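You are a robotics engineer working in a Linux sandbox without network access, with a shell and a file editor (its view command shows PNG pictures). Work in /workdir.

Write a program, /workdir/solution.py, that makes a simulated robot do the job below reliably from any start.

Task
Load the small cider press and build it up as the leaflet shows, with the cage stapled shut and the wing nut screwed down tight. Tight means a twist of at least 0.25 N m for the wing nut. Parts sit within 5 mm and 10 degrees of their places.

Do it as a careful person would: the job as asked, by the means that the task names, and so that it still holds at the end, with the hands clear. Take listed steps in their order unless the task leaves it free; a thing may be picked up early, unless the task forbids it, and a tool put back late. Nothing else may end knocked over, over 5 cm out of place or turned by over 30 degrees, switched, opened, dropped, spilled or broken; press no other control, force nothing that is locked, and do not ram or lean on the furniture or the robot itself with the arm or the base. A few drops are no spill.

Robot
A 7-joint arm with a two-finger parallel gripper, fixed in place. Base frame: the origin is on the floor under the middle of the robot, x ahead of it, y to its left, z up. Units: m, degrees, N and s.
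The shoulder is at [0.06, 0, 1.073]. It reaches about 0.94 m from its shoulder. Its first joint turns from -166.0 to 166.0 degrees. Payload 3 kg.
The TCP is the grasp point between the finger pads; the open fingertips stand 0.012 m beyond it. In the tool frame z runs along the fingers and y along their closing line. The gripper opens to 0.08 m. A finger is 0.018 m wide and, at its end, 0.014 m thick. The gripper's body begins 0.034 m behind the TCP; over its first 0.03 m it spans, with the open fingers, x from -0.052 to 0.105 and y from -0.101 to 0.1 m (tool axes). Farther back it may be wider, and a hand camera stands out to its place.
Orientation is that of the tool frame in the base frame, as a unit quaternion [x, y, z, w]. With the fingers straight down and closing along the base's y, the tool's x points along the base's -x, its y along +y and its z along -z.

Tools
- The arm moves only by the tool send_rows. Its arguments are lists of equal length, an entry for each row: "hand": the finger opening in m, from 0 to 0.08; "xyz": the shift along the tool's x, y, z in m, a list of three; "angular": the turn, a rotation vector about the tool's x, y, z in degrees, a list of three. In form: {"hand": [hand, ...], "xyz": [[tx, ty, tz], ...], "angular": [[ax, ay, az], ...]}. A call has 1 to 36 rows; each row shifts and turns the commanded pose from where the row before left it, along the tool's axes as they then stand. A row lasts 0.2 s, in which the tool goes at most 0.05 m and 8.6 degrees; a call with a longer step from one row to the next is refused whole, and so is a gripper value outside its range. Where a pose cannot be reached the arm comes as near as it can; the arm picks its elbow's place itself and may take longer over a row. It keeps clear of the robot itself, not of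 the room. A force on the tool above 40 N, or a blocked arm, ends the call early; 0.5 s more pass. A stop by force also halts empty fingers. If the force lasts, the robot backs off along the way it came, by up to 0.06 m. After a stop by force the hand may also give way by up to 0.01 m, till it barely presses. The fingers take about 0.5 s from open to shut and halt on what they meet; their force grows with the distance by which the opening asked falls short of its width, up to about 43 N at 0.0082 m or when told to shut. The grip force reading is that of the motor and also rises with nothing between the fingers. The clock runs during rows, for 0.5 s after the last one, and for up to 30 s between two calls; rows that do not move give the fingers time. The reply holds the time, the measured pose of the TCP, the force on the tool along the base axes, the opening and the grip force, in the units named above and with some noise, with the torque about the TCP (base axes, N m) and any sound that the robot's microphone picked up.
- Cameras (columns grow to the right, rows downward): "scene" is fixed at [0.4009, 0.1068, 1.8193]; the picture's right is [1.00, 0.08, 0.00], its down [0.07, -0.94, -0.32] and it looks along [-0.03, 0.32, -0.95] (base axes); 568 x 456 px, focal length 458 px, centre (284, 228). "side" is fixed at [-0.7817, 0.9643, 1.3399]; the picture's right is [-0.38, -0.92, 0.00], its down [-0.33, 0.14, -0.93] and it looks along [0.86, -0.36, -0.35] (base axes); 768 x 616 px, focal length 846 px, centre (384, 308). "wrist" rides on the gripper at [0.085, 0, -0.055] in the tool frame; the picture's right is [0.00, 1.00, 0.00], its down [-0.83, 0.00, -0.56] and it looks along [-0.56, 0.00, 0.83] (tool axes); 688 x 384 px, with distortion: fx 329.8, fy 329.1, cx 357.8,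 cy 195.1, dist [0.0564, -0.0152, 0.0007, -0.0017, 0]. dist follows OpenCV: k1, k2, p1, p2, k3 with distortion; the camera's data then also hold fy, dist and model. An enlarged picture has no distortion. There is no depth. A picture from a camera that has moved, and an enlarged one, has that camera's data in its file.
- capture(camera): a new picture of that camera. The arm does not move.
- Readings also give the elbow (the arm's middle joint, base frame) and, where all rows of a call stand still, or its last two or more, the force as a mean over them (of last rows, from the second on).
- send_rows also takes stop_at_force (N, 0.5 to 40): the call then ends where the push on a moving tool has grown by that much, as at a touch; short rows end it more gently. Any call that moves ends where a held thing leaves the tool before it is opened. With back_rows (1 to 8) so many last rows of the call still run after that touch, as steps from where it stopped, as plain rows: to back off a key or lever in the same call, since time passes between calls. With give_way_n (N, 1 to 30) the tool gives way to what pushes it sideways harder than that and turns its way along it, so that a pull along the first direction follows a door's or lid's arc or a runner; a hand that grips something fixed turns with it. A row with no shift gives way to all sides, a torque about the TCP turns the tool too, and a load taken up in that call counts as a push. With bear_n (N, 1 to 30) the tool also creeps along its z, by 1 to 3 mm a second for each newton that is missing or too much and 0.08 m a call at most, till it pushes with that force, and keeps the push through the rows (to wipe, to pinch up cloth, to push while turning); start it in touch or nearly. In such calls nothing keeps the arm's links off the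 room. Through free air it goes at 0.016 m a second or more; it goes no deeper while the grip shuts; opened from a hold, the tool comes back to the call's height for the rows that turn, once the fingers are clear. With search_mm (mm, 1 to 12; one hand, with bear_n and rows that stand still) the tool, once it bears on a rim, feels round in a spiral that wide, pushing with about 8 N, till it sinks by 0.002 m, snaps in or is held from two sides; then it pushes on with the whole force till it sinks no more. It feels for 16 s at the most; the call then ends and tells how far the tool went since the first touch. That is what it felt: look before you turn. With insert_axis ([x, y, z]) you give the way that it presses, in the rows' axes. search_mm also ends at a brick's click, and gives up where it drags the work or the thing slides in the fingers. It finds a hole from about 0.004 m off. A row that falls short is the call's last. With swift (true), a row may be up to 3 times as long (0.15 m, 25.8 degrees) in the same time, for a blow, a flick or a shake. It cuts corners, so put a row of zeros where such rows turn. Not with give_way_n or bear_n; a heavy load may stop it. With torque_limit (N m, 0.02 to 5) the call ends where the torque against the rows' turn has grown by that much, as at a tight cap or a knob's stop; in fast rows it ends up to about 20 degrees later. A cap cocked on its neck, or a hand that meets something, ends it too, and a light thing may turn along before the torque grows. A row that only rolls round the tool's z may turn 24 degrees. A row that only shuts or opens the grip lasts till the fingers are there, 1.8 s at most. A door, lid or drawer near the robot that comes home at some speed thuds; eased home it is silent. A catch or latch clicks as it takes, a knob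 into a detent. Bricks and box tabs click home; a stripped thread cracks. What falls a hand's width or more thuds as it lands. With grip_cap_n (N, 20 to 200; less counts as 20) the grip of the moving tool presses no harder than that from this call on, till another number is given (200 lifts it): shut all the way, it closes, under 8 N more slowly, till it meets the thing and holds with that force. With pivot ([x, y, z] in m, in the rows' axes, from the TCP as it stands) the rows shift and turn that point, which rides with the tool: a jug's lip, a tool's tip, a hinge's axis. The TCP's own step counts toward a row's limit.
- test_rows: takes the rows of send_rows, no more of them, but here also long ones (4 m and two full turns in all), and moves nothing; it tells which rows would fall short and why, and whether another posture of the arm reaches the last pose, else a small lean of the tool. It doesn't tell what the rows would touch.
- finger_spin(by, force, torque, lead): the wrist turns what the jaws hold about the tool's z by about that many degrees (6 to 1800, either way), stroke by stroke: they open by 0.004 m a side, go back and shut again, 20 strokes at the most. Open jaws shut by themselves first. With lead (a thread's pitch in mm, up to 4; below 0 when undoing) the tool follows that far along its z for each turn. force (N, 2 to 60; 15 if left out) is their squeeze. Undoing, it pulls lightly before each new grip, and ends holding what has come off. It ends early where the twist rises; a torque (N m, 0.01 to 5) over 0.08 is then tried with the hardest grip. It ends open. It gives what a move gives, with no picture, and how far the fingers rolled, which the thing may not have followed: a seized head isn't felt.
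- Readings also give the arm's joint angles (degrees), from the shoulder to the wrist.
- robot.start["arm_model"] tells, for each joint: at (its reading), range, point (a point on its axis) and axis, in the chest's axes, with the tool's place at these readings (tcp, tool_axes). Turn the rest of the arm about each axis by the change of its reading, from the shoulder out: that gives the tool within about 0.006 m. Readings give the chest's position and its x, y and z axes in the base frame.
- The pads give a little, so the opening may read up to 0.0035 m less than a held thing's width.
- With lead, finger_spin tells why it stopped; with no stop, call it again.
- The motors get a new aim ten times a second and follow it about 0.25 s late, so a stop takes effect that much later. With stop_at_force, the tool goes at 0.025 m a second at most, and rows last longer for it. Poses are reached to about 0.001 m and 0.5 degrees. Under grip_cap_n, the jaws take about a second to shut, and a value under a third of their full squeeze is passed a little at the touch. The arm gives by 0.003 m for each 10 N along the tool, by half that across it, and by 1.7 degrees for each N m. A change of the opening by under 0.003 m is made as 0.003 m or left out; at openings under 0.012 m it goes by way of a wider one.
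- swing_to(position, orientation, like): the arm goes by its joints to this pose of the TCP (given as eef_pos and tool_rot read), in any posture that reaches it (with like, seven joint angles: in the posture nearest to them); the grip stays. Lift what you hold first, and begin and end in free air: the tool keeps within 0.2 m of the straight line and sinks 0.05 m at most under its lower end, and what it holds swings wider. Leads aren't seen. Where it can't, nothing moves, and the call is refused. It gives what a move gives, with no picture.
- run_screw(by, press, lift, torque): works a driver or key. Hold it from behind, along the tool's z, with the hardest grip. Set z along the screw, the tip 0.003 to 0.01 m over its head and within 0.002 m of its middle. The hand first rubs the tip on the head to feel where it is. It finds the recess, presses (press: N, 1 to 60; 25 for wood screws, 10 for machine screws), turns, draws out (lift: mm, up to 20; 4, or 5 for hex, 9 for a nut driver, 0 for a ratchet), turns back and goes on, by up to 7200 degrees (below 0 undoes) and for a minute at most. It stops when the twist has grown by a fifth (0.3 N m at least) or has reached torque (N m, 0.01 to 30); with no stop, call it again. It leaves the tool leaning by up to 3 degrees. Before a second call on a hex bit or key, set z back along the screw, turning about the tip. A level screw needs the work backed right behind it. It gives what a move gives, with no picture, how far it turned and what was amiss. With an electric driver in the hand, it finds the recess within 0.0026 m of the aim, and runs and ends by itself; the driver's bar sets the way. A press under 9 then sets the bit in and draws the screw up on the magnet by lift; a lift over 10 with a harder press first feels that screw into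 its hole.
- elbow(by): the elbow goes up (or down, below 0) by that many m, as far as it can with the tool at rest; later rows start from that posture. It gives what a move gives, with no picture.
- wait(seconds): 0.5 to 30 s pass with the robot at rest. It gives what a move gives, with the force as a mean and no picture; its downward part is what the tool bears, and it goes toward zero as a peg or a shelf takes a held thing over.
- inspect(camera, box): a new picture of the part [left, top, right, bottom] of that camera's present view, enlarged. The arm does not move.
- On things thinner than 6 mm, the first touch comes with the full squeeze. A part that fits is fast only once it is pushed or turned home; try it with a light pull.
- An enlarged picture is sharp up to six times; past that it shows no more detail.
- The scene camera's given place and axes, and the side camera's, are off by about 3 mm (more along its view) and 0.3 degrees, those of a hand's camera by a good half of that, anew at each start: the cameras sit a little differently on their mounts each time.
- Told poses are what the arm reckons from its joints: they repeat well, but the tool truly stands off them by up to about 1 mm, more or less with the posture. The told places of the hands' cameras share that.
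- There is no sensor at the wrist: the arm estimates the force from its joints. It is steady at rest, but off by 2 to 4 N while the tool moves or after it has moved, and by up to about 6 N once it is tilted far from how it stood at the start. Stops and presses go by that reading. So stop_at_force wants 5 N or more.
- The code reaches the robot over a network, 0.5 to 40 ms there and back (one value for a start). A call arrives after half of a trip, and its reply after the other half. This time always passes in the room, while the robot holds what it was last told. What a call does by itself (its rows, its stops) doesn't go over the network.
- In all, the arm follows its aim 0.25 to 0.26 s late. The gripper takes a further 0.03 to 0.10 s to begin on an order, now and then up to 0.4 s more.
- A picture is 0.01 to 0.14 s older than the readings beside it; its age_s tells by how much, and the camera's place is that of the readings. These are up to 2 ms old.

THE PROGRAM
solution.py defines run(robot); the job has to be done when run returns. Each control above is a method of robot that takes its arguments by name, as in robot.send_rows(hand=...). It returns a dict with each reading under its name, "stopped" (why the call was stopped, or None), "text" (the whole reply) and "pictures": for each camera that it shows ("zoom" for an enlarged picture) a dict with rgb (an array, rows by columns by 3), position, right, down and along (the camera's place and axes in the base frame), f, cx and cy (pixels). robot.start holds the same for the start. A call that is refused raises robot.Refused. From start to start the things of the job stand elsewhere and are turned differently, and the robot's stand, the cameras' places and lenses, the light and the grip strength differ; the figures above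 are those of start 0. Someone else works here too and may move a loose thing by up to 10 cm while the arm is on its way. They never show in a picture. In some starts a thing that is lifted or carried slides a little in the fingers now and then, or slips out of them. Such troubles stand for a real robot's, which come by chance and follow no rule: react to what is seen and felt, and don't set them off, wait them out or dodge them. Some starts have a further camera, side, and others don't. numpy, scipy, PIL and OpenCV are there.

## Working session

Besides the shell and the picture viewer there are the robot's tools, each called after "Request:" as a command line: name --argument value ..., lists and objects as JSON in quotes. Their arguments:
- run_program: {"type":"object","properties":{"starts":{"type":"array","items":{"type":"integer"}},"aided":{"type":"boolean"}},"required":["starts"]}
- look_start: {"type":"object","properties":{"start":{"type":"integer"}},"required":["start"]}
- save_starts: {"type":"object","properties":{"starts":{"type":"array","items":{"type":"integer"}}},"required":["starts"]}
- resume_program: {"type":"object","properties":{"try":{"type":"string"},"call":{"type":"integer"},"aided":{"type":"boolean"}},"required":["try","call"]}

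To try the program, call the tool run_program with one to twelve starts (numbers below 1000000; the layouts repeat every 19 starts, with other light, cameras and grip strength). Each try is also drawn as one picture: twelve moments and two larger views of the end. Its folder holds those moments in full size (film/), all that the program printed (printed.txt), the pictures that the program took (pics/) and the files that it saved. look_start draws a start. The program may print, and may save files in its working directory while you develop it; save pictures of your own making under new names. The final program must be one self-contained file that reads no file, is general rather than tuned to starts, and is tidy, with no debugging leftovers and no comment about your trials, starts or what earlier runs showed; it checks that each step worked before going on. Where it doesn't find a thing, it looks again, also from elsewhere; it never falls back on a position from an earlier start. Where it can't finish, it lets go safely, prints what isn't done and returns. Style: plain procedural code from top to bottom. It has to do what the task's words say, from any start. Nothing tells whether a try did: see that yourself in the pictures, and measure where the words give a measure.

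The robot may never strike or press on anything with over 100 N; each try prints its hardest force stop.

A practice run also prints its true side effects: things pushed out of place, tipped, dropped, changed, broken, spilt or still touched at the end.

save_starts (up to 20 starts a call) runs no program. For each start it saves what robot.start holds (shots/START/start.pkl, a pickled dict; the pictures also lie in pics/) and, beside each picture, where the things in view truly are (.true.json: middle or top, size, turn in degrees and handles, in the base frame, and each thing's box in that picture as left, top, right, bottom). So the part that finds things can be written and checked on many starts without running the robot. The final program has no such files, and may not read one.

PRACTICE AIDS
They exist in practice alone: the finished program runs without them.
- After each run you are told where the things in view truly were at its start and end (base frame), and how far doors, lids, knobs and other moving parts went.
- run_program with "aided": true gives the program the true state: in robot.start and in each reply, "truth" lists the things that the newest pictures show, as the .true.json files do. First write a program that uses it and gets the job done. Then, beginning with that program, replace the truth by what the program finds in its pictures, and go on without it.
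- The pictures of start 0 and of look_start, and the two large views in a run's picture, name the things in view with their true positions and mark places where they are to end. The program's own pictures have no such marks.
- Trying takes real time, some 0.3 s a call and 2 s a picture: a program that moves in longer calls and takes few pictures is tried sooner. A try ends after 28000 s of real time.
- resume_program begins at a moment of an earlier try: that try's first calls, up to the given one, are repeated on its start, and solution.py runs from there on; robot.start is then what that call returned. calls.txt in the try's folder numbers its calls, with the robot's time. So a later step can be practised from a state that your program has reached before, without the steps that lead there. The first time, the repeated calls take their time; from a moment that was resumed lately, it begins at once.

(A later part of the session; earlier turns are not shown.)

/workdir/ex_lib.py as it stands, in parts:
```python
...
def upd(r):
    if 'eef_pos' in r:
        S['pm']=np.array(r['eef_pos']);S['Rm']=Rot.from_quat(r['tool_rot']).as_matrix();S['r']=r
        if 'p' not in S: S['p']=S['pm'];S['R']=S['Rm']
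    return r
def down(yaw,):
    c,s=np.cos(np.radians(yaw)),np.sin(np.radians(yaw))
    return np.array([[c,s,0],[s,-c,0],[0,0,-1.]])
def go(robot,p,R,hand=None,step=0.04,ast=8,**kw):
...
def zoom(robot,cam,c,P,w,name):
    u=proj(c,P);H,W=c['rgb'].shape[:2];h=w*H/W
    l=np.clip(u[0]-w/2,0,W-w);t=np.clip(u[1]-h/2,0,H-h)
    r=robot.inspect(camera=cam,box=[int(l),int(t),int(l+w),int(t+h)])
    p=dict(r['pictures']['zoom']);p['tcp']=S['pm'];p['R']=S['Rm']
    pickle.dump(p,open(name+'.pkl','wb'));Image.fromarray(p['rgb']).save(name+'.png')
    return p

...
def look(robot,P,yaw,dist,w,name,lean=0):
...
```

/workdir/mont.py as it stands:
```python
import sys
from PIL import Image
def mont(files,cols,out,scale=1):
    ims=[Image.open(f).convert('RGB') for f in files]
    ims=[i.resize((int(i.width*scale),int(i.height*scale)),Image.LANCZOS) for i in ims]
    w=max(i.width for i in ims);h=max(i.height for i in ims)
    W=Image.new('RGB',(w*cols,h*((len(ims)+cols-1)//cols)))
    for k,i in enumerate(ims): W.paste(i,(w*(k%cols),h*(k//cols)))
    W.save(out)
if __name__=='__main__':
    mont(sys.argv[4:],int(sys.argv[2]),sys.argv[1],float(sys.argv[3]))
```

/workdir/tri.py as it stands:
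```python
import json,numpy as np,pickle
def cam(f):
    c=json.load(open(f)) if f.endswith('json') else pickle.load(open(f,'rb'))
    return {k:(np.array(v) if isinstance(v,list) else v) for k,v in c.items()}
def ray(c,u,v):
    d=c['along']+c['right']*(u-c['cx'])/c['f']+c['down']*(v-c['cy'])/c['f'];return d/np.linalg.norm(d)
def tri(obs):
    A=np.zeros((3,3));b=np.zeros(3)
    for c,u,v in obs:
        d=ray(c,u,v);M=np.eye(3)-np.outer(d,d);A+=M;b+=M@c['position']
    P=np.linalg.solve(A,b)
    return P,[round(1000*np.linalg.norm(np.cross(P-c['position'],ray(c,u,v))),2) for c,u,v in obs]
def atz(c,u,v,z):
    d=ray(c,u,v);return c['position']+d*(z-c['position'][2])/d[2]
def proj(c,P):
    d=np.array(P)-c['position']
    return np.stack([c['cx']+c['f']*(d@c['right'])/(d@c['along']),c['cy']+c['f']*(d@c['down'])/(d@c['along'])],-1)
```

View /workdir/a.png

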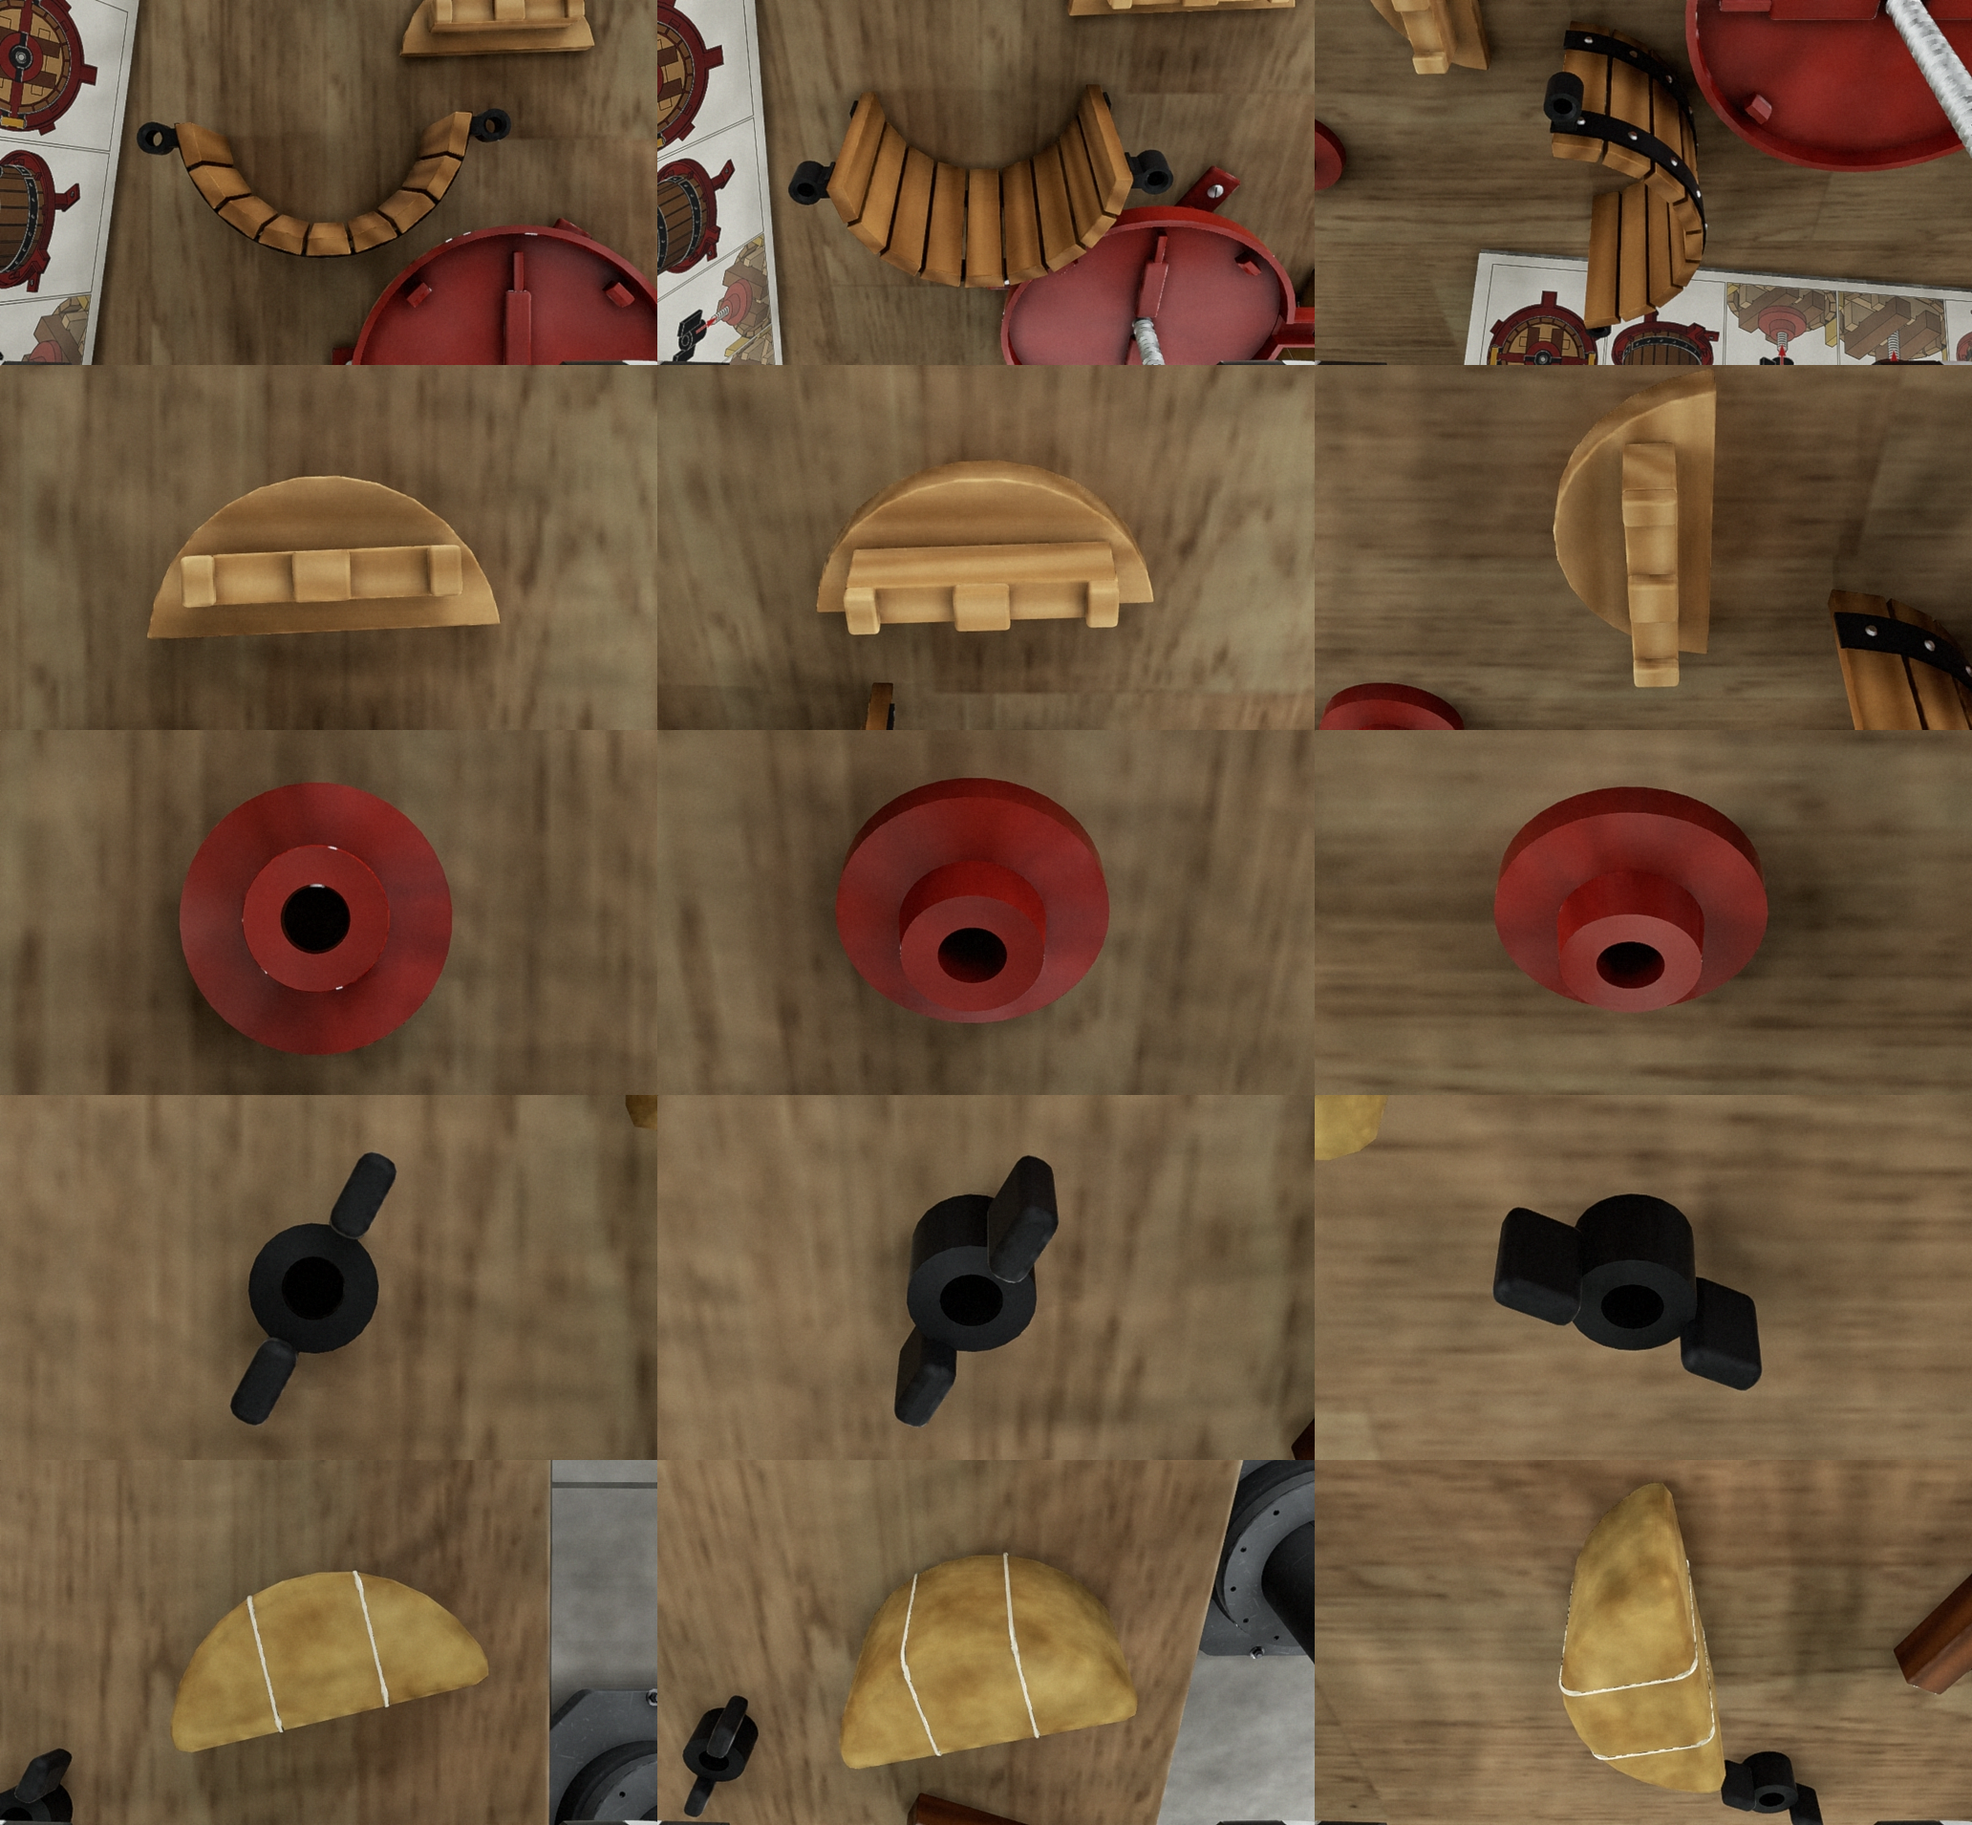

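```bash
cd /workdir
mkdir -p src dev; cat > dev/shapefit.py <<'E'
import numpy as np, cv2, pickle, sys
from scipy.spatial.transform import Rotation as Rot
sys.path.insert(0,'/workdir')
from tri import cam
CNT={}
def pose(x,y,z,yaw):
    T=np.eye(4);T[:3,:3]=Rot.from_euler('z',yaw,degrees=True).as_matrix();T[:3,3]=x,y,z;return T
def circle(r,x=0,y=0,n=48):
    a=np.arange(n)*2*np.pi/n;return np.c_[x+r*np.cos(a),y+r*np.sin(a)]
def rect(x0,x1,y0,y1,turn=0):
    c,s=np.cos(np.radians(turn)),np.sin(np.radians(turn))
    return np.array([[x0,y0],[x1,y0],[x1,y1],[x0,y1]],float)@np.array([[c,s],[-s,c]])
def moon(r,c,n=20):
    a=np.linspace(np.arcsin(c/r),np.pi-np.arcsin(c/r),n);return np.c_[r*np.cos(a),r*np.sin(a)]
def build(name,solids,marks=()):
    E=[];planes=[]
    for k,(o,z0,z1) in enumerate(solids):
        n=len(o);lo=np.c_[o,np.full(n,z0)];hi=np.c_[o,np.full(n,z1)]
        t=np.roll(lo,-1,0)-lo;N=np.c_[t[:,1],-t[:,0],np.zeros(n)];N/=np.linalg.norm(N,axis=1)[:,None]
        up=np.array([0,0,1.])
        planes.append((np.vstack([N,up,-up]),np.r_[(N*lo).sum(1),z1,-z0]/1000))
        for i in range(n):
            j=(i+1)%n
            E+=[(hi[i],hi[j],N[i],up,1),(lo[i],lo[j],N[i],-up,1),(lo[i],hi[i],N[i],N[i-1],N[i]@N[i-1]<0.8)]
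    for o,z in marks:
        hi=np.c_[o,np.full(len(o),z)];up=np.array([0,0,1.])
        for i in range(len(o)):E.append((hi[i-1],hi[i],up,up,1))
    cnt=CNT.setdefault(name,[max(1,int(round(np.linalg.norm(e[1]-e[0])/1.5))) for e in E])
    P=np.vstack([e[0]+np.outer((np.arange(c)+.5)/c,e[1]-e[0]) for e,c in zip(E,cnt)])/1000
    rep=lambda L:np.repeat(np.array(L),cnt,0)
    return dict(P=P,T=rep([(e[1]-e[0])/np.linalg.norm(e[1]-e[0]) for e in E]),N1=rep([e[2] for e in E]),N2=rep([e[3] for e in E]),sharp=rep([bool(e[4]) for e in E]),planes=planes)
def visible(m,T,c):
    eye=T[:3,:3].T@(c['position']-T[:3,3]);D=eye-m['P'];D/=np.linalg.norm(D,axis=1)[:,None]
    f1=(m['N1']*D).sum(1)>0;f2=(m['N2']*D).sum(1)>0
    v=((f1^f2)|(m['sharp']&f1))&(np.abs((m['T']*D).sum(1))<0.97)
    for N,d in m['planes']:
        num=d-1e-4-m['P']@N.T;den=D@N.T;den[np.abs(den)<1e-9]=1e-9;t=num/den
        v&=~(np.maximum(np.where(den<0,t,-9).max(1),0)<np.where(den>0,t,9).min(1))
    return v
def proj(c,P):
    d=P-c['position'];z=d@c['along']
    return np.c_[c['cx']+c['f']*(d@c['right'])/z,c['cy']+c['f']*(d@c['down'])/z]
def adj(c,k):
    A=np.array([c['right'],c['down'],c['along']]).T
    B=A@Rot.from_rotvec(np.radians(k[3:6])).as_matrix()
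    return dict(c,position=c['position']+A@k[:3]/1000,right=B[:,0],down=B[:,1],along=B[:,2],f=c['f']*(1+k[6]/100))
def search(c,u,n,sig):
    if 'im' not in c:c['im']=cv2.GaussianBlur(np.log(c['rgb'].astype(np.float32)+15),(0,0),0.7)
    o=np.arange(-3*sig-.5,3*sig+.51,.5);t=np.c_[-n[:,1],n[:,0]];pr=0
    for s in(-1.5,0,1.5):
        q=(u[:,None]+o[None,:,None]*n[:,None]+s*t[:,None]-0.5).astype(np.float32)
        pr=pr+cv2.remap(c['im'],q[...,0],q[...,1],cv2.INTER_LINEAR,borderMode=cv2.BORDER_REPLICATE)/3
    g=np.linalg.norm(pr[:,2:]-pr[:,:-2],axis=2);o=o[1:-1]
    w=g**3*np.exp(-.5*(o/sig)**2)+1e-12;off=(w*o).sum(1)/w.sum(1)
    pk=(g*np.exp(-.5*(o/sig)**2)).max(1)
    return off,pk**2/(pk**2+0.05**2)
def fit(objs,k0,kfree=True,sigs=(8,6,4,3,2,2,1.5,1.5,1,1,1,1)):
    x={f'k{i}':k0[i] for i in range(7)};fixed=set() if kfree else set(x)
    for nm,(fn,par,fx,views) in objs.items():
        x.update({nm+'.'+a:b for a,b in par.items()});fixed|={nm+'.'+a for a in fx}
    keys=[a for a in x if a not in fixed];x0=dict(x)
    def model(nm,x):
        p={a.split('.')[1]:b for a,b in x.items() if a.startswith(nm+'.')}
        return build(nm,*objs[nm][0](p)),pose(p['x']/1000,p['y']/1000,.74+p.get('z',0)/1000,p.get('yaw',0))
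    K=lambda x:np.array([x[f'k{i}'] for i in range(7)])
    for sig in sigs:
        H=np.zeros((len(keys),)*2);b=np.zeros(len(keys))
        for nm,(fn,par,fx,views) in objs.items():
            m,T=model(nm,x);W=m['P']@T[:3,:3].T+T[:3,3];Ws={}
            for a in keys:
                if a.startswith(nm+'.'):
                    m2,T2=model(nm,{**x,a:x[a]+.01});Ws[a]=m2['P']@T2[:3,:3].T+T2[:3,3]
            for c0 in views:
                c=adj(c0,K(x));v=visible(m,T,c);u=proj(c,W);h,w=c['rgb'].shape[:2]
                v&=(u[:,0]>3)&(u[:,0]<w-3)&(u[:,1]>3)&(u[:,1]<h-3);u=u[v]
                t=proj(c,W[v]+1e-4*m['T'][v]@T[:3,:3].T)-u;t/=np.linalg.norm(t,axis=1)[:,None];n=np.c_[-t[:,1],t[:,0]]
                off,wt=search(c0,u,n,sig);c0['u']=u
                J=np.zeros((len(u),len(keys)))
                for i,a in enumerate(keys):
                    if a in Ws:J[:,i]=((proj(c,Ws[a][v])-u)*n).sum(1)/.01
                    elif '.' not in a:J[:,i]=((proj(adj(c0,K({**x,a:x[a]+.01})),W[v])-u)*n).sum(1)/.01
                wt=wt/(1+(off/(0.5*sig))**2)
                H+=J.T@(J*wt[:,None]);b+=J.T@(wt*off)
        pri=np.array([{'k3':30,'k4':30,'k5':30,'k6':10}.get(a,0.3) for a in keys])
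        d=np.linalg.solve(H+np.diag(pri)+np.diag([ (300 if sig>3 and a.split('.')[-1] not in('x','y','yaw') and '.' in a else 0) for a in keys]),b+pri*np.array([x0[a]-x[a] for a in keys]))
        for a,e in zip(keys,d):x[a]+=e
    return x
def draw(views,out,cols=3,s=1):
    ims=[]
    for c in views:
        im=cv2.resize(c['rgb'],None,fx=s,fy=s,interpolation=cv2.INTER_CUBIC)
        for p in c['u']*s: im[int(p[1]),int(p[0])]=(0,255,255)
        ims.append(im)
    while len(ims)%cols:ims.append(ims[0]*0)
    cv2.imwrite(out,np.vstack([np.hstack(ims[i:i+cols]) for i in range(0,len(ims),cols)])[...,::-1])
def press(p):
    S=[(circle(p['R']),p['zb'],p['zf']),(circle(p['rs'],n=24),p['zf'],p['zs']-p['ch']),(rect(-p['sw'],p['sw'],-p['sl'],-p['R']),p['zf']-2,p['sz'])]
    for t in(0,180):S+=[(rect(p['r0'],p['r1'],-p['w1'],p['w1'],t),p['zf'],p['z1']),(rect(p['r1'],p['r2'],-p['w2'],p['w2'],t),p['zf'],p['z1'])]
    for t in(45,135,225,315):S+=[(rect(p['l0'],p['l1'],-p['lw'],p['lw'],t),p['zf'],p['lz'])]
    return S,[(circle(p['R']),p['zr']),(circle(p['Ri']),p['zr']),(circle(p['Ri']),p['zf']),(circle(p['rt'],n=24),p['zs'])]
def cage(p):
    S=[]
    for i in range(-4,5):
        c,s=np.cos(np.radians(i*p['da'])),np.sin(np.radians(i*p['da']))
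        S.append((np.array([[-p['wi'],p['ri']],[p['wi'],p['ri']],[p['wo'],p['ro']],[-p['wo'],p['ro']]])@np.array([[c,s],[-s,c]]),0,p['h']))
    for s in(-1,1):S.append((circle(p['er'],s*p['ex'],p['ey'],24),p['e0'],p['e1']))
    return S,[(circle(p['eh'],s*p['ex'],p['ey'],24),p['e1']) for s in(-1,1)]
def board(p):
    return [(moon(p['R'],p['c']),0,p['h0']),(rect(-p['L'],p['L'],p['y0'],p['y1']),p['h0'],p['h1'])]+[(rect(a,b,p['y0'],p['y1']),p['h1'],p['h2']) for a,b in[(-p['L'],-p['n1']),(-p['n0'],p['n0']),(p['n1'],p['L'])]],[]
def plate(p): return [(circle(p['R']),0,p['h0']),(circle(p['r']),p['h0'],p['h1'])],[(circle(p['rh']),p['h1'])]
def nut(p): return [(circle(p['r']),0,p['h'])]+[(rect(p['a'],p['b'],-p['w'],p['w'],t),p['z0'],p['z1']) for t in(0,180)],[(circle(p['rh']),p['h'])]
def bundle(p):
    o=moon(p['R'],p['c']+p['e']);o=np.vstack([o,[[o[-1,0]+2,p['c']],[o[0,0]-2,p['c']]]])
    return [(o,p['z0'],p['h'])],[]
if __name__=='__main__':
    V=lambda *n:[cam(f'/workdir/runs/004_start0/{a}.pkl') for a in n]
    V3=lambda n:V(n+'0',n+'1',n+'2')
    objs=dict(
     press=(press,dict(x=350,y=567,yaw=-45,R=86,Ri=82,zb=42,zf=48,zr=57,rs=6,zs=206,ch=4,rt=4,sw=11,sl=105,sz=55,r0=8,r1=50,r2=68,w1=6,w2=2,z1=53,l0=68,l1=75,lw=6,lz=55),[],V('p0','p1','p2','p3','s0','s1','s2')),
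     cage=(cage,dict(x=497+25,y=560-23.5,yaw=47,da=19.5,wi=9,wo=10,ri=58,ro=65,h=92,er=7,ex=76,ey=9,e0=72,e1=86,eh=3.7),[],V3('cage')),
     board=(board,dict(x=500-22.7,y=422+21.1,yaw=-133,R=55,c=7,h0=10,h1=32,h2=37,L=38,y0=18,y1=32,n0=8,n1=30),[],V3('board')),
     plate=(plate,dict(x=649,y=433,R=28,r=14,rh=6.8,h0=8,h1=21),['R'],V3('plate')),
     nut=(nut,dict(x=601,y=273,yaw=-73,r=13,h=20,a=11,b=29,w=3.5,z0=10,z1=30,rh=6.2),[],V3('nut')),
     bundle=(bundle,dict(x=568-26.6,y=146+16,yaw=-121,R=54,c=8,e=4,h=61,z0=1),[],V3('bundle')))
    x=fit(objs,np.zeros(7))
    print({a:round(float(b),2) for a,b in x.items() if '.' not in a})
    for nm in objs:print(nm,{a.split('.')[1]:round(float(b),1) for a,b in x.items() if a.startswith(nm+'.')})
    draw([objs['press'][3][i] for i in(0,3,4)]+objs['cage'][3]+[objs[n][3][1] for n in('board','nut','bundle')],'/workdir/a.png')
E
time python3 dev/shapefit.py; python3 mont.py b.png 2 1 runs/003_start0/{g2,f2}.png
```

```text
{'k0': 1.6, 'k1': -1.77, 'k2': -0.97, 'k3': -0.13, 'k4': 0.09, 'k5': -0.17, 'k6': -0.44}
press {'x': 353.0, 'y': 566.2, 'yaw': -45.0, 'R': 82.3, 'Ri': 82.2, 'zb': 51.5, 'zf': 52.2, 'zr': 52.7, 'rs': 6.2, 'zs': 203.5, 'ch': 3.9, 'rt': 4.4, 'sw': 10.0, 'sl': 105.8, 'sz': 55.8, 'r0': 6.0, 'r1': 52.5, 'r2': 70.5, 'w1': 7.4, 'w2': 3.3, 'z1': 53.0, 'l0': 71.2, 'l1': 75.4, 'lw': 6.3, 'lz': 55.0}
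cage {'x': 521.9, 'y': 536.7, 'yaw': 47.5, 'da': 19.2, 'wi': 8.9, 'wo': 9.7, 'ri': 57.0, 'ro': 64.3, 'h': 91.9, 'er': 7.2, 'ex': 76.1, 'ey': 10.0, 'e0': 72.3, 'e1': 84.9, 'eh': 3.6}
board {'x': 477.0, 'y': 442.9, 'yaw': -132.6, 'R': 54.8, 'c': 6.9, 'h0': 11.7, 'h1': 32.0, 'h2': 36.3, 'L': 38.9, 'y0': 17.9, 'y1': 32.0, 'n0': 7.9, 'n1': 30.3}
plate {'x': 649.0, 'y': 433.0, 'R': 28.0, 'r': 14.1, 'rh': 6.7, 'h0': 8.2, 'h1': 21.1}
nut {'x': 600.8, 'y': 272.9, 'yaw': -72.9, 'r': 12.9, 'h': 20.1, 'a': 12.1, 'b': 28.5, 'w': 3.7, 'z0': 8.0, 'z1': 28.2, 'rh': 6.3}
bundle {'x': 542.9, 'y': 161.8, 'yaw': -122.0, 'R': 53.2, 'c': 6.8, 'e': 1.6, 'h': 57.8, 'z0': 5.5}
real	0m7.782s
user	0m13.208s
sys	0m0.320s
```

View /workdir/a.png

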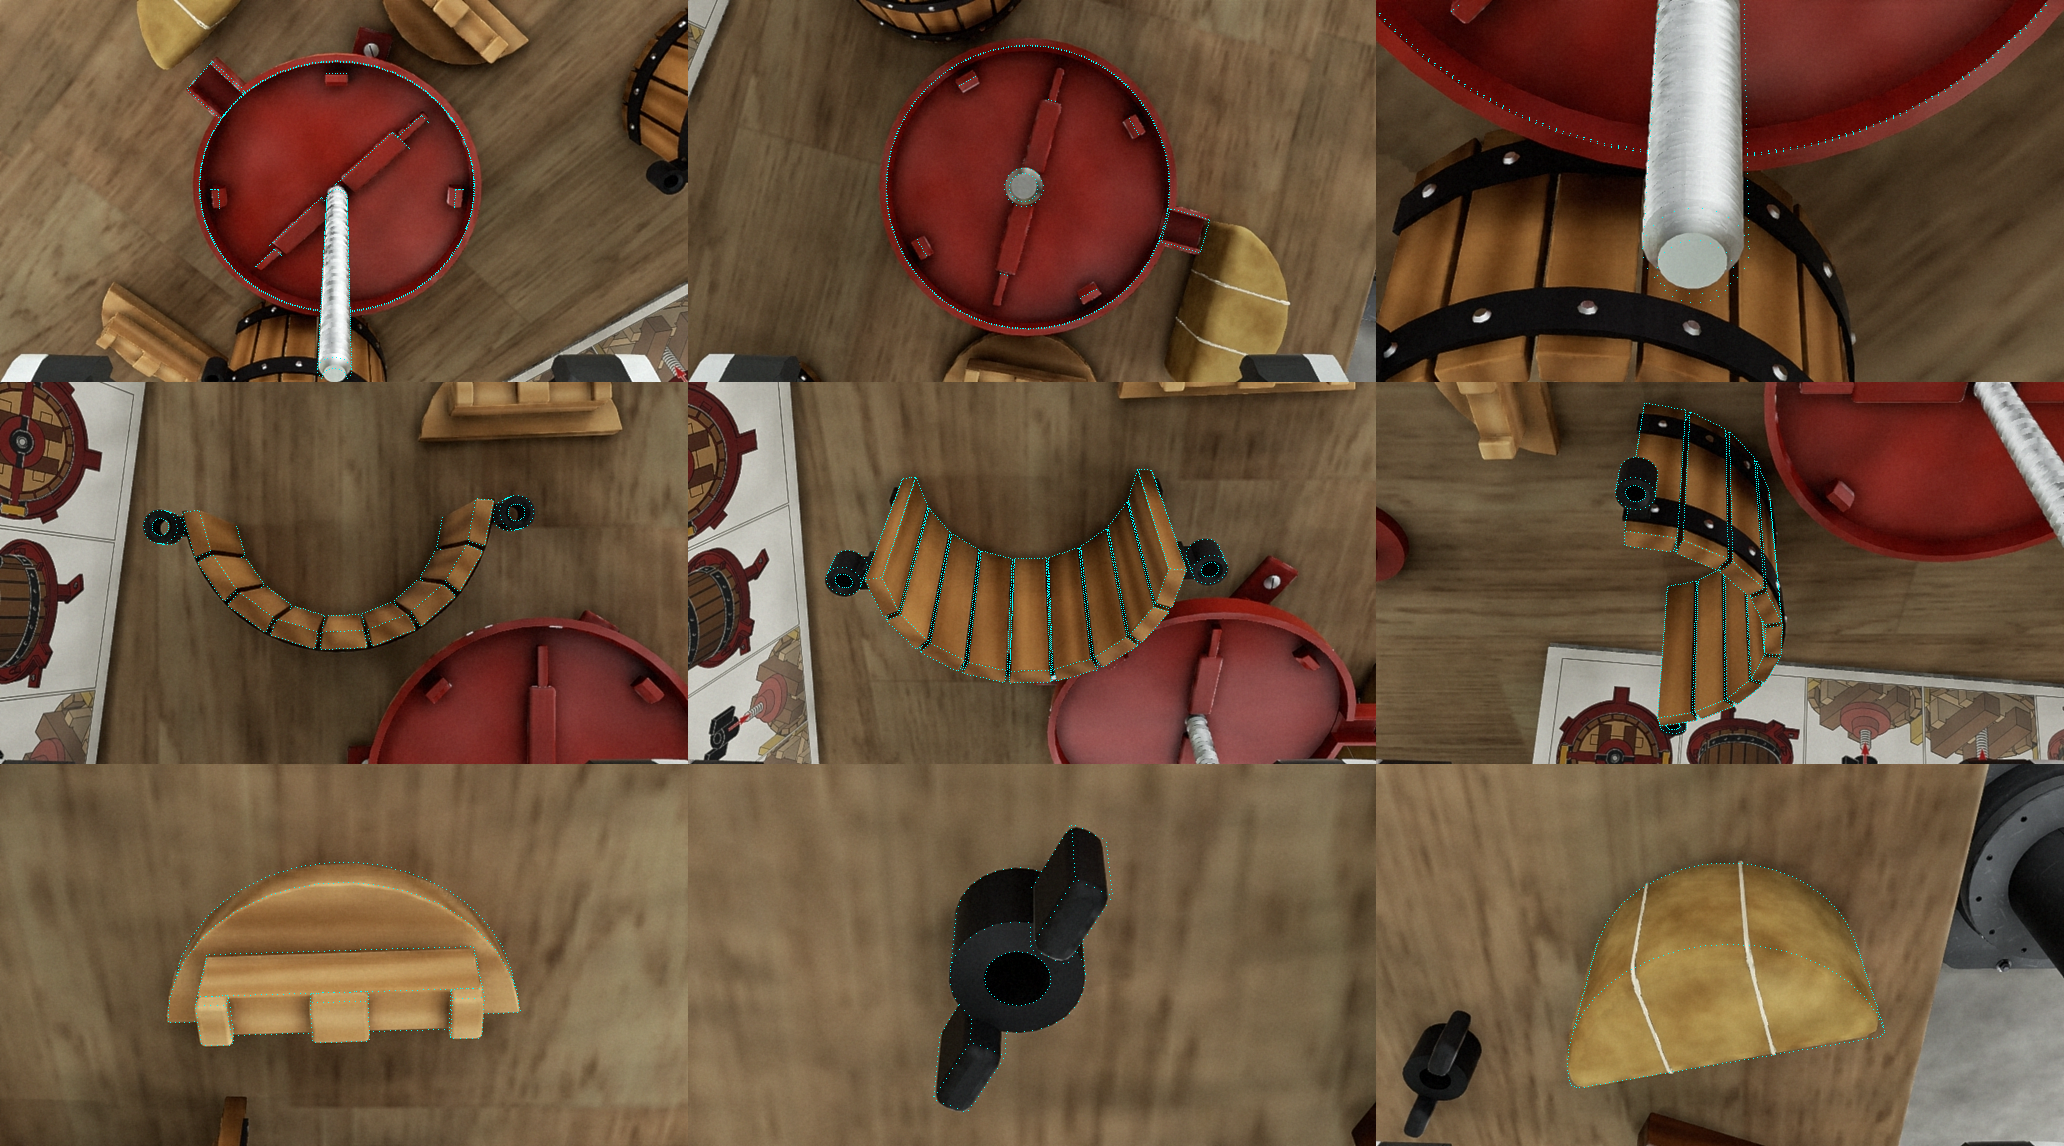

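View /workdir/b.png

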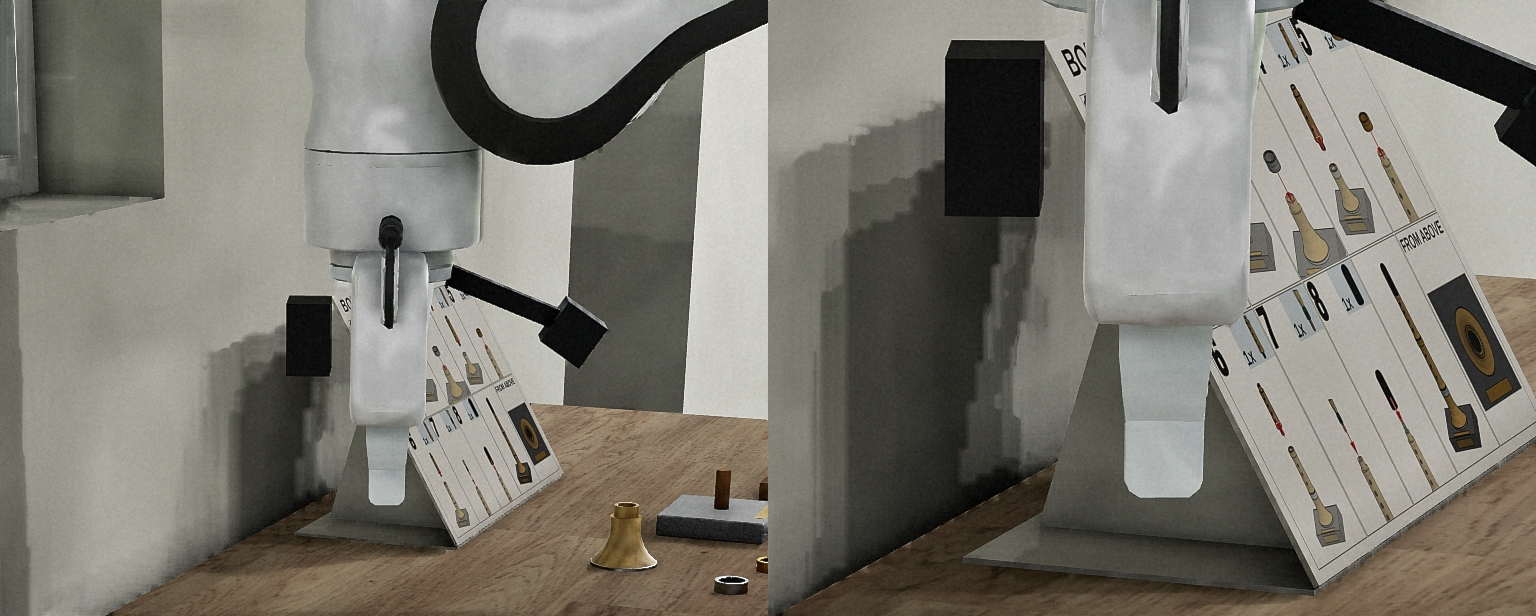

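```bash
cd /workdir
cp ex_lib.py solution.py; cat >> solution.py <<'E'
def run(robot):
    upd(robot.start);S['h']=0.08
    side=robot.start['pictures']['side'];scene=robot.start['pictures']['scene']
    c=np.array([0.041,0.727,0.778])
    look(robot,c+[0.0075,0.027,-0.01],255,0.22,300,'st0',lean=0)
    look(robot,c+[0.0075,0.027,-0.01],345,0.22,300,'st1',lean=25)
    look(robot,c+[0.0075,0.027,-0.01],345,0.22,300,'st2',lean=-5)
    go(robot,c+[0,0,0.05],down(345),hand=0.04)
    go(robot,c+[0,0,0.005],down(345),step=0.01)
    r=go(robot,c+[0,0,0.005],down(345),hand=0.0);print(r['text'])
    r=go(robot,c+[0,0,0.06],down(345),step=0.01);print(r['text'])
    go(robot,[0.0,0.65,0.9],down(338))
    upd(robot.wait(seconds=0.5))
    zoom(robot,'side',side,S['pm']+[0,0,0.02],220,'h0')
    zoom(robot,'side',side,S['pm']+[0,0,-0.01],128,'h1')
    w=robot.capture(camera='wrist');print(w['text'],w.keys());w=w['pictures']['wrist']
    zoom(robot,'wrist',w,S['pm']+[0,0,-0.02],250,'h2')
    go(robot,[0.0,0.65,0.9],down(248))
    zoom(robot,'side',side,S['pm']+[0,0,0.02],220,'h3')
    go(robot,[0.0,0.5,1.05],down(248))
    zoom(robot,'scene',scene,[0.55,0.75,0.87],260,'l0')
    zoom(robot,'side',side,[0.55,0.75,0.87],380,'l1')
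    zoom(robot,'side',side,[0.353,0.566,0.79],128,'t0')
E
```

```text
(no output)
```

Request:
run_program --starts '[0]'

```text
start 0: the program ran to its end; ended at 35 s after 30 calls; force stops 0; side effects: tp staple0 is still touched; picture: runs/005_start0/film.png
truly, at the start (base frame, m): pulp bundle middle [0.225, 0.496, 0.771], turned 134.0 degrees; cage half middle [0.272, 0.8, 0.786], turned 117.0 degrees; cage staple middle [0.041, 0.727, 0.767], turned -15.0 degrees; half-moon board middle [0.25, 0.625, 0.758], turned -130.0 degrees; press block middle [0.144, 0.688, 0.75], turned 43.0 degrees; pulp bundle middle [0.568, 0.146, 0.771], turned -121.0 degrees; cage half middle [0.497, 0.56, 0.786], turned 47.0 degrees; cage staple middle [0.056, 0.781, 0.767], turned -15.0 degrees; half-moon board middle [0.5, 0.422, 0.758], turned -133.0 degrees; press block middle [0.463, 0.234, 0.75], turned 111.0 degrees; pressure plate middle [0.649, 0.433, 0.75], turned 67.0 degrees; wing nut middle [0.601, 0.273, 0.755], turned -73.0 degrees
truly, at the end (base frame, m): pulp bundle middle [0.225, 0.496, 0.771], turned 134.0 degrees; cage half middle [0.272, 0.8, 0.786], turned 117.0 degrees; cage staple middle [0.0, 0.499, 1.034], turned -112.0 degrees; half-moon board middle [0.25, 0.625, 0.758], turned -130.0 degrees; press block middle [0.144, 0.688, 0.75], turned 43.0 degrees; pulp bundle middle [0.568, 0.146, 0.771], turned -121.0 degrees; cage half middle [0.497, 0.56, 0.786], turned 47.0 degrees; cage staple middle [0.056, 0.781, 0.767], turned -15.0 degrees; half-moon board middle [0.5, 0.422, 0.758], turned -133.0 degrees; press block middle [0.463, 0.234, 0.75], turned 111.0 degrees; pressure plate middle [0.649, 0.433, 0.75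], turned 67.0 degrees; wing nut middle [0.601, 0.273, 0.755], turned -73.0 degrees; staple block middle [0.049, 0.754, 0.753], turned -15.0 degrees
 2.32
go 4 err [-0.   0.1 -0.1] [-0.08  0.08  0.03] None [108.4, 61.4, -21.2, 50.9, -4.7, 78.8, -67.5] [0.3, 1.8, 1.4] [] 1.14
st1 755.9 342.7 192.5 [ 0.0848 -0.     -0.055 ] [-5.627e-01 -3.000e-04  8.268e-01] [-1.0000e-04  1.0001e+00  3.0000e-04]
go 4 err [ 0.1 -0.2  1.1] [0.13 0.16 0.19] None [105.2, 63.5, -23.4, 27.5, -2.7, 98.9, -72.5] [1.3, 0.3, 0.9] [] 1.04
go 4 err [-1.   0.  -0.5] [-0.09 -0.13  0.17] None [97.0, 39.1, -16.3, 69.0, 15.7, 72.9, -85.5] [1.0, 0.3, 0.0] [] 1.32
go 4 err [-0.   0.4  0.3] [-0.11 -0.25  0.17] None [96.5, 46.7, -14.3, 76.6, 17.9, 57.9, -88.0] [0.7, 0.1, -0.6] [] 1.47
st2 755.9 342.7 192.5 [ 0.0851 -0.0001 -0.0548] [-0.5629 -0.001   0.8265] [-7.e-04  1.e+00  8.e-04]
go 3 err [0.4 0.7 0.1] [ 0.11 -0.01 -0.06] None [104.1, 50.4, -16.5, 80.7, 16.3, 51.2, -82.0] [1.4, 1.1, 0.4] [] 0.91
go 5 err [-0.3  1.   1. ] [0.01 0.11 0.07] None [102.8, 55.0, -14.8, 79.1, 16.4, 47.9, -82.0] [2.4, 0.8, 1.9] [] 1.05
go 1 err [-0.3  1.   0.7] [ 0.13  0.1  -0.06] None [102.8, 55.0, -14.8, 79.0, 16.4, 47.9, -82.0] [2.2, 0.9, 3.7] [] 1.45
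time_s: 25.3
eef_pos: [0.0407, 0.728, 0.7837]
tool_rot: [0.991, -0.131, -0.001, -0.001]
force: [2.2, 0.9, 3.7]
mean force: [2.39, 0.77, 3.09]
moment: [-0.12, 0.32, 0.24]
grip_width: 0.028
gripper_force: 43.0
joint angles: [102.8, 55.0, -14.8, 79.0, 16.4, 47.9, -82.0]
elbow: [0.0131, 0.302, 1.1889]
joints allow a turn about the tool's z of: [210.0, -150.0]
chest position: [0.0002, 0.0001, 1.073]
chest axes: [[1.0, 0.0, 0.0], [0.0, 1.0, 0.0], [0.0, 0.0, 1.0]]
go 6 err [-0.2  0.3  0.9] [0.13 0.1  0.07] None [104.3, 49.2, -16.7, 81.1, 16.2, 52.0, -82.0] [2.3, 0.8, 0.1] [] 2.24
time_s: 27.0
eef_pos: [0.0408, 0.7273, 0.8389]
tool_rot: [0.992, -0.13, -0.001, -0.001]
force: [2.3, 0.8, 0.1]
moment: [0.0, 0.35, 0.1]
grip_width: 0.028
gripper_force: 43.4
joint angles: [104.3, 49.2, -16.7, 81.1, 16.2, 52.0, -82.0]
elbow: [0.0109, 0.288, 1.2201]
joints allow a turn about the tool's z of: [210.0, -150.0]
chest position: [0.0002, 0.0002, 1.073]
chest axes: [[1.0, 0.0, 0.0], [0.0, 1.0, -0.0001], [0.0, 0.0001, 1.0]]
go 3 err [-0.2  0.8  1.3] [-0.05  0.36 -0.01] None [114.0, 31.2, -20.8, 102.9, 14.7, 48.4, -72.0] [1.6, 1.6, 1.4] [] 1.68
taken dict_keys(['stopped', 'text', 'taken', 'pictures'])
go 12 err [-1.1  0.5  0.1] [ 0.16 -0.03  0.49] None [124.3, 34.1, -32.5, 102.6, 23.1, 49.8, 12.6] [2.4, 0.8, 0.0] [] 4.13
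go 6 err [0.3 0.2 0.5] [ 0.16 -0.03 -0.17] None [134.9, -7.8, -37.1, 129.0, -5.7, 57.2, 33.2] [2.0, 0.4, -0.7] [] 2.99
```

```bash
cd /workdir; R=$(ls -d runs/* | tail -1); echo $R; grep -E 'grip' $R/printed.txt | head; python3 mont.py a.png 3 0.85 $R/{h0,h1,h3,l0,l1,t0,h2,st0,st1}.png
```

```text
runs/005_start0
grip_width: 0.028
gripper_force: 43.0
grip_width: 0.028
gripper_force: 43.4
```

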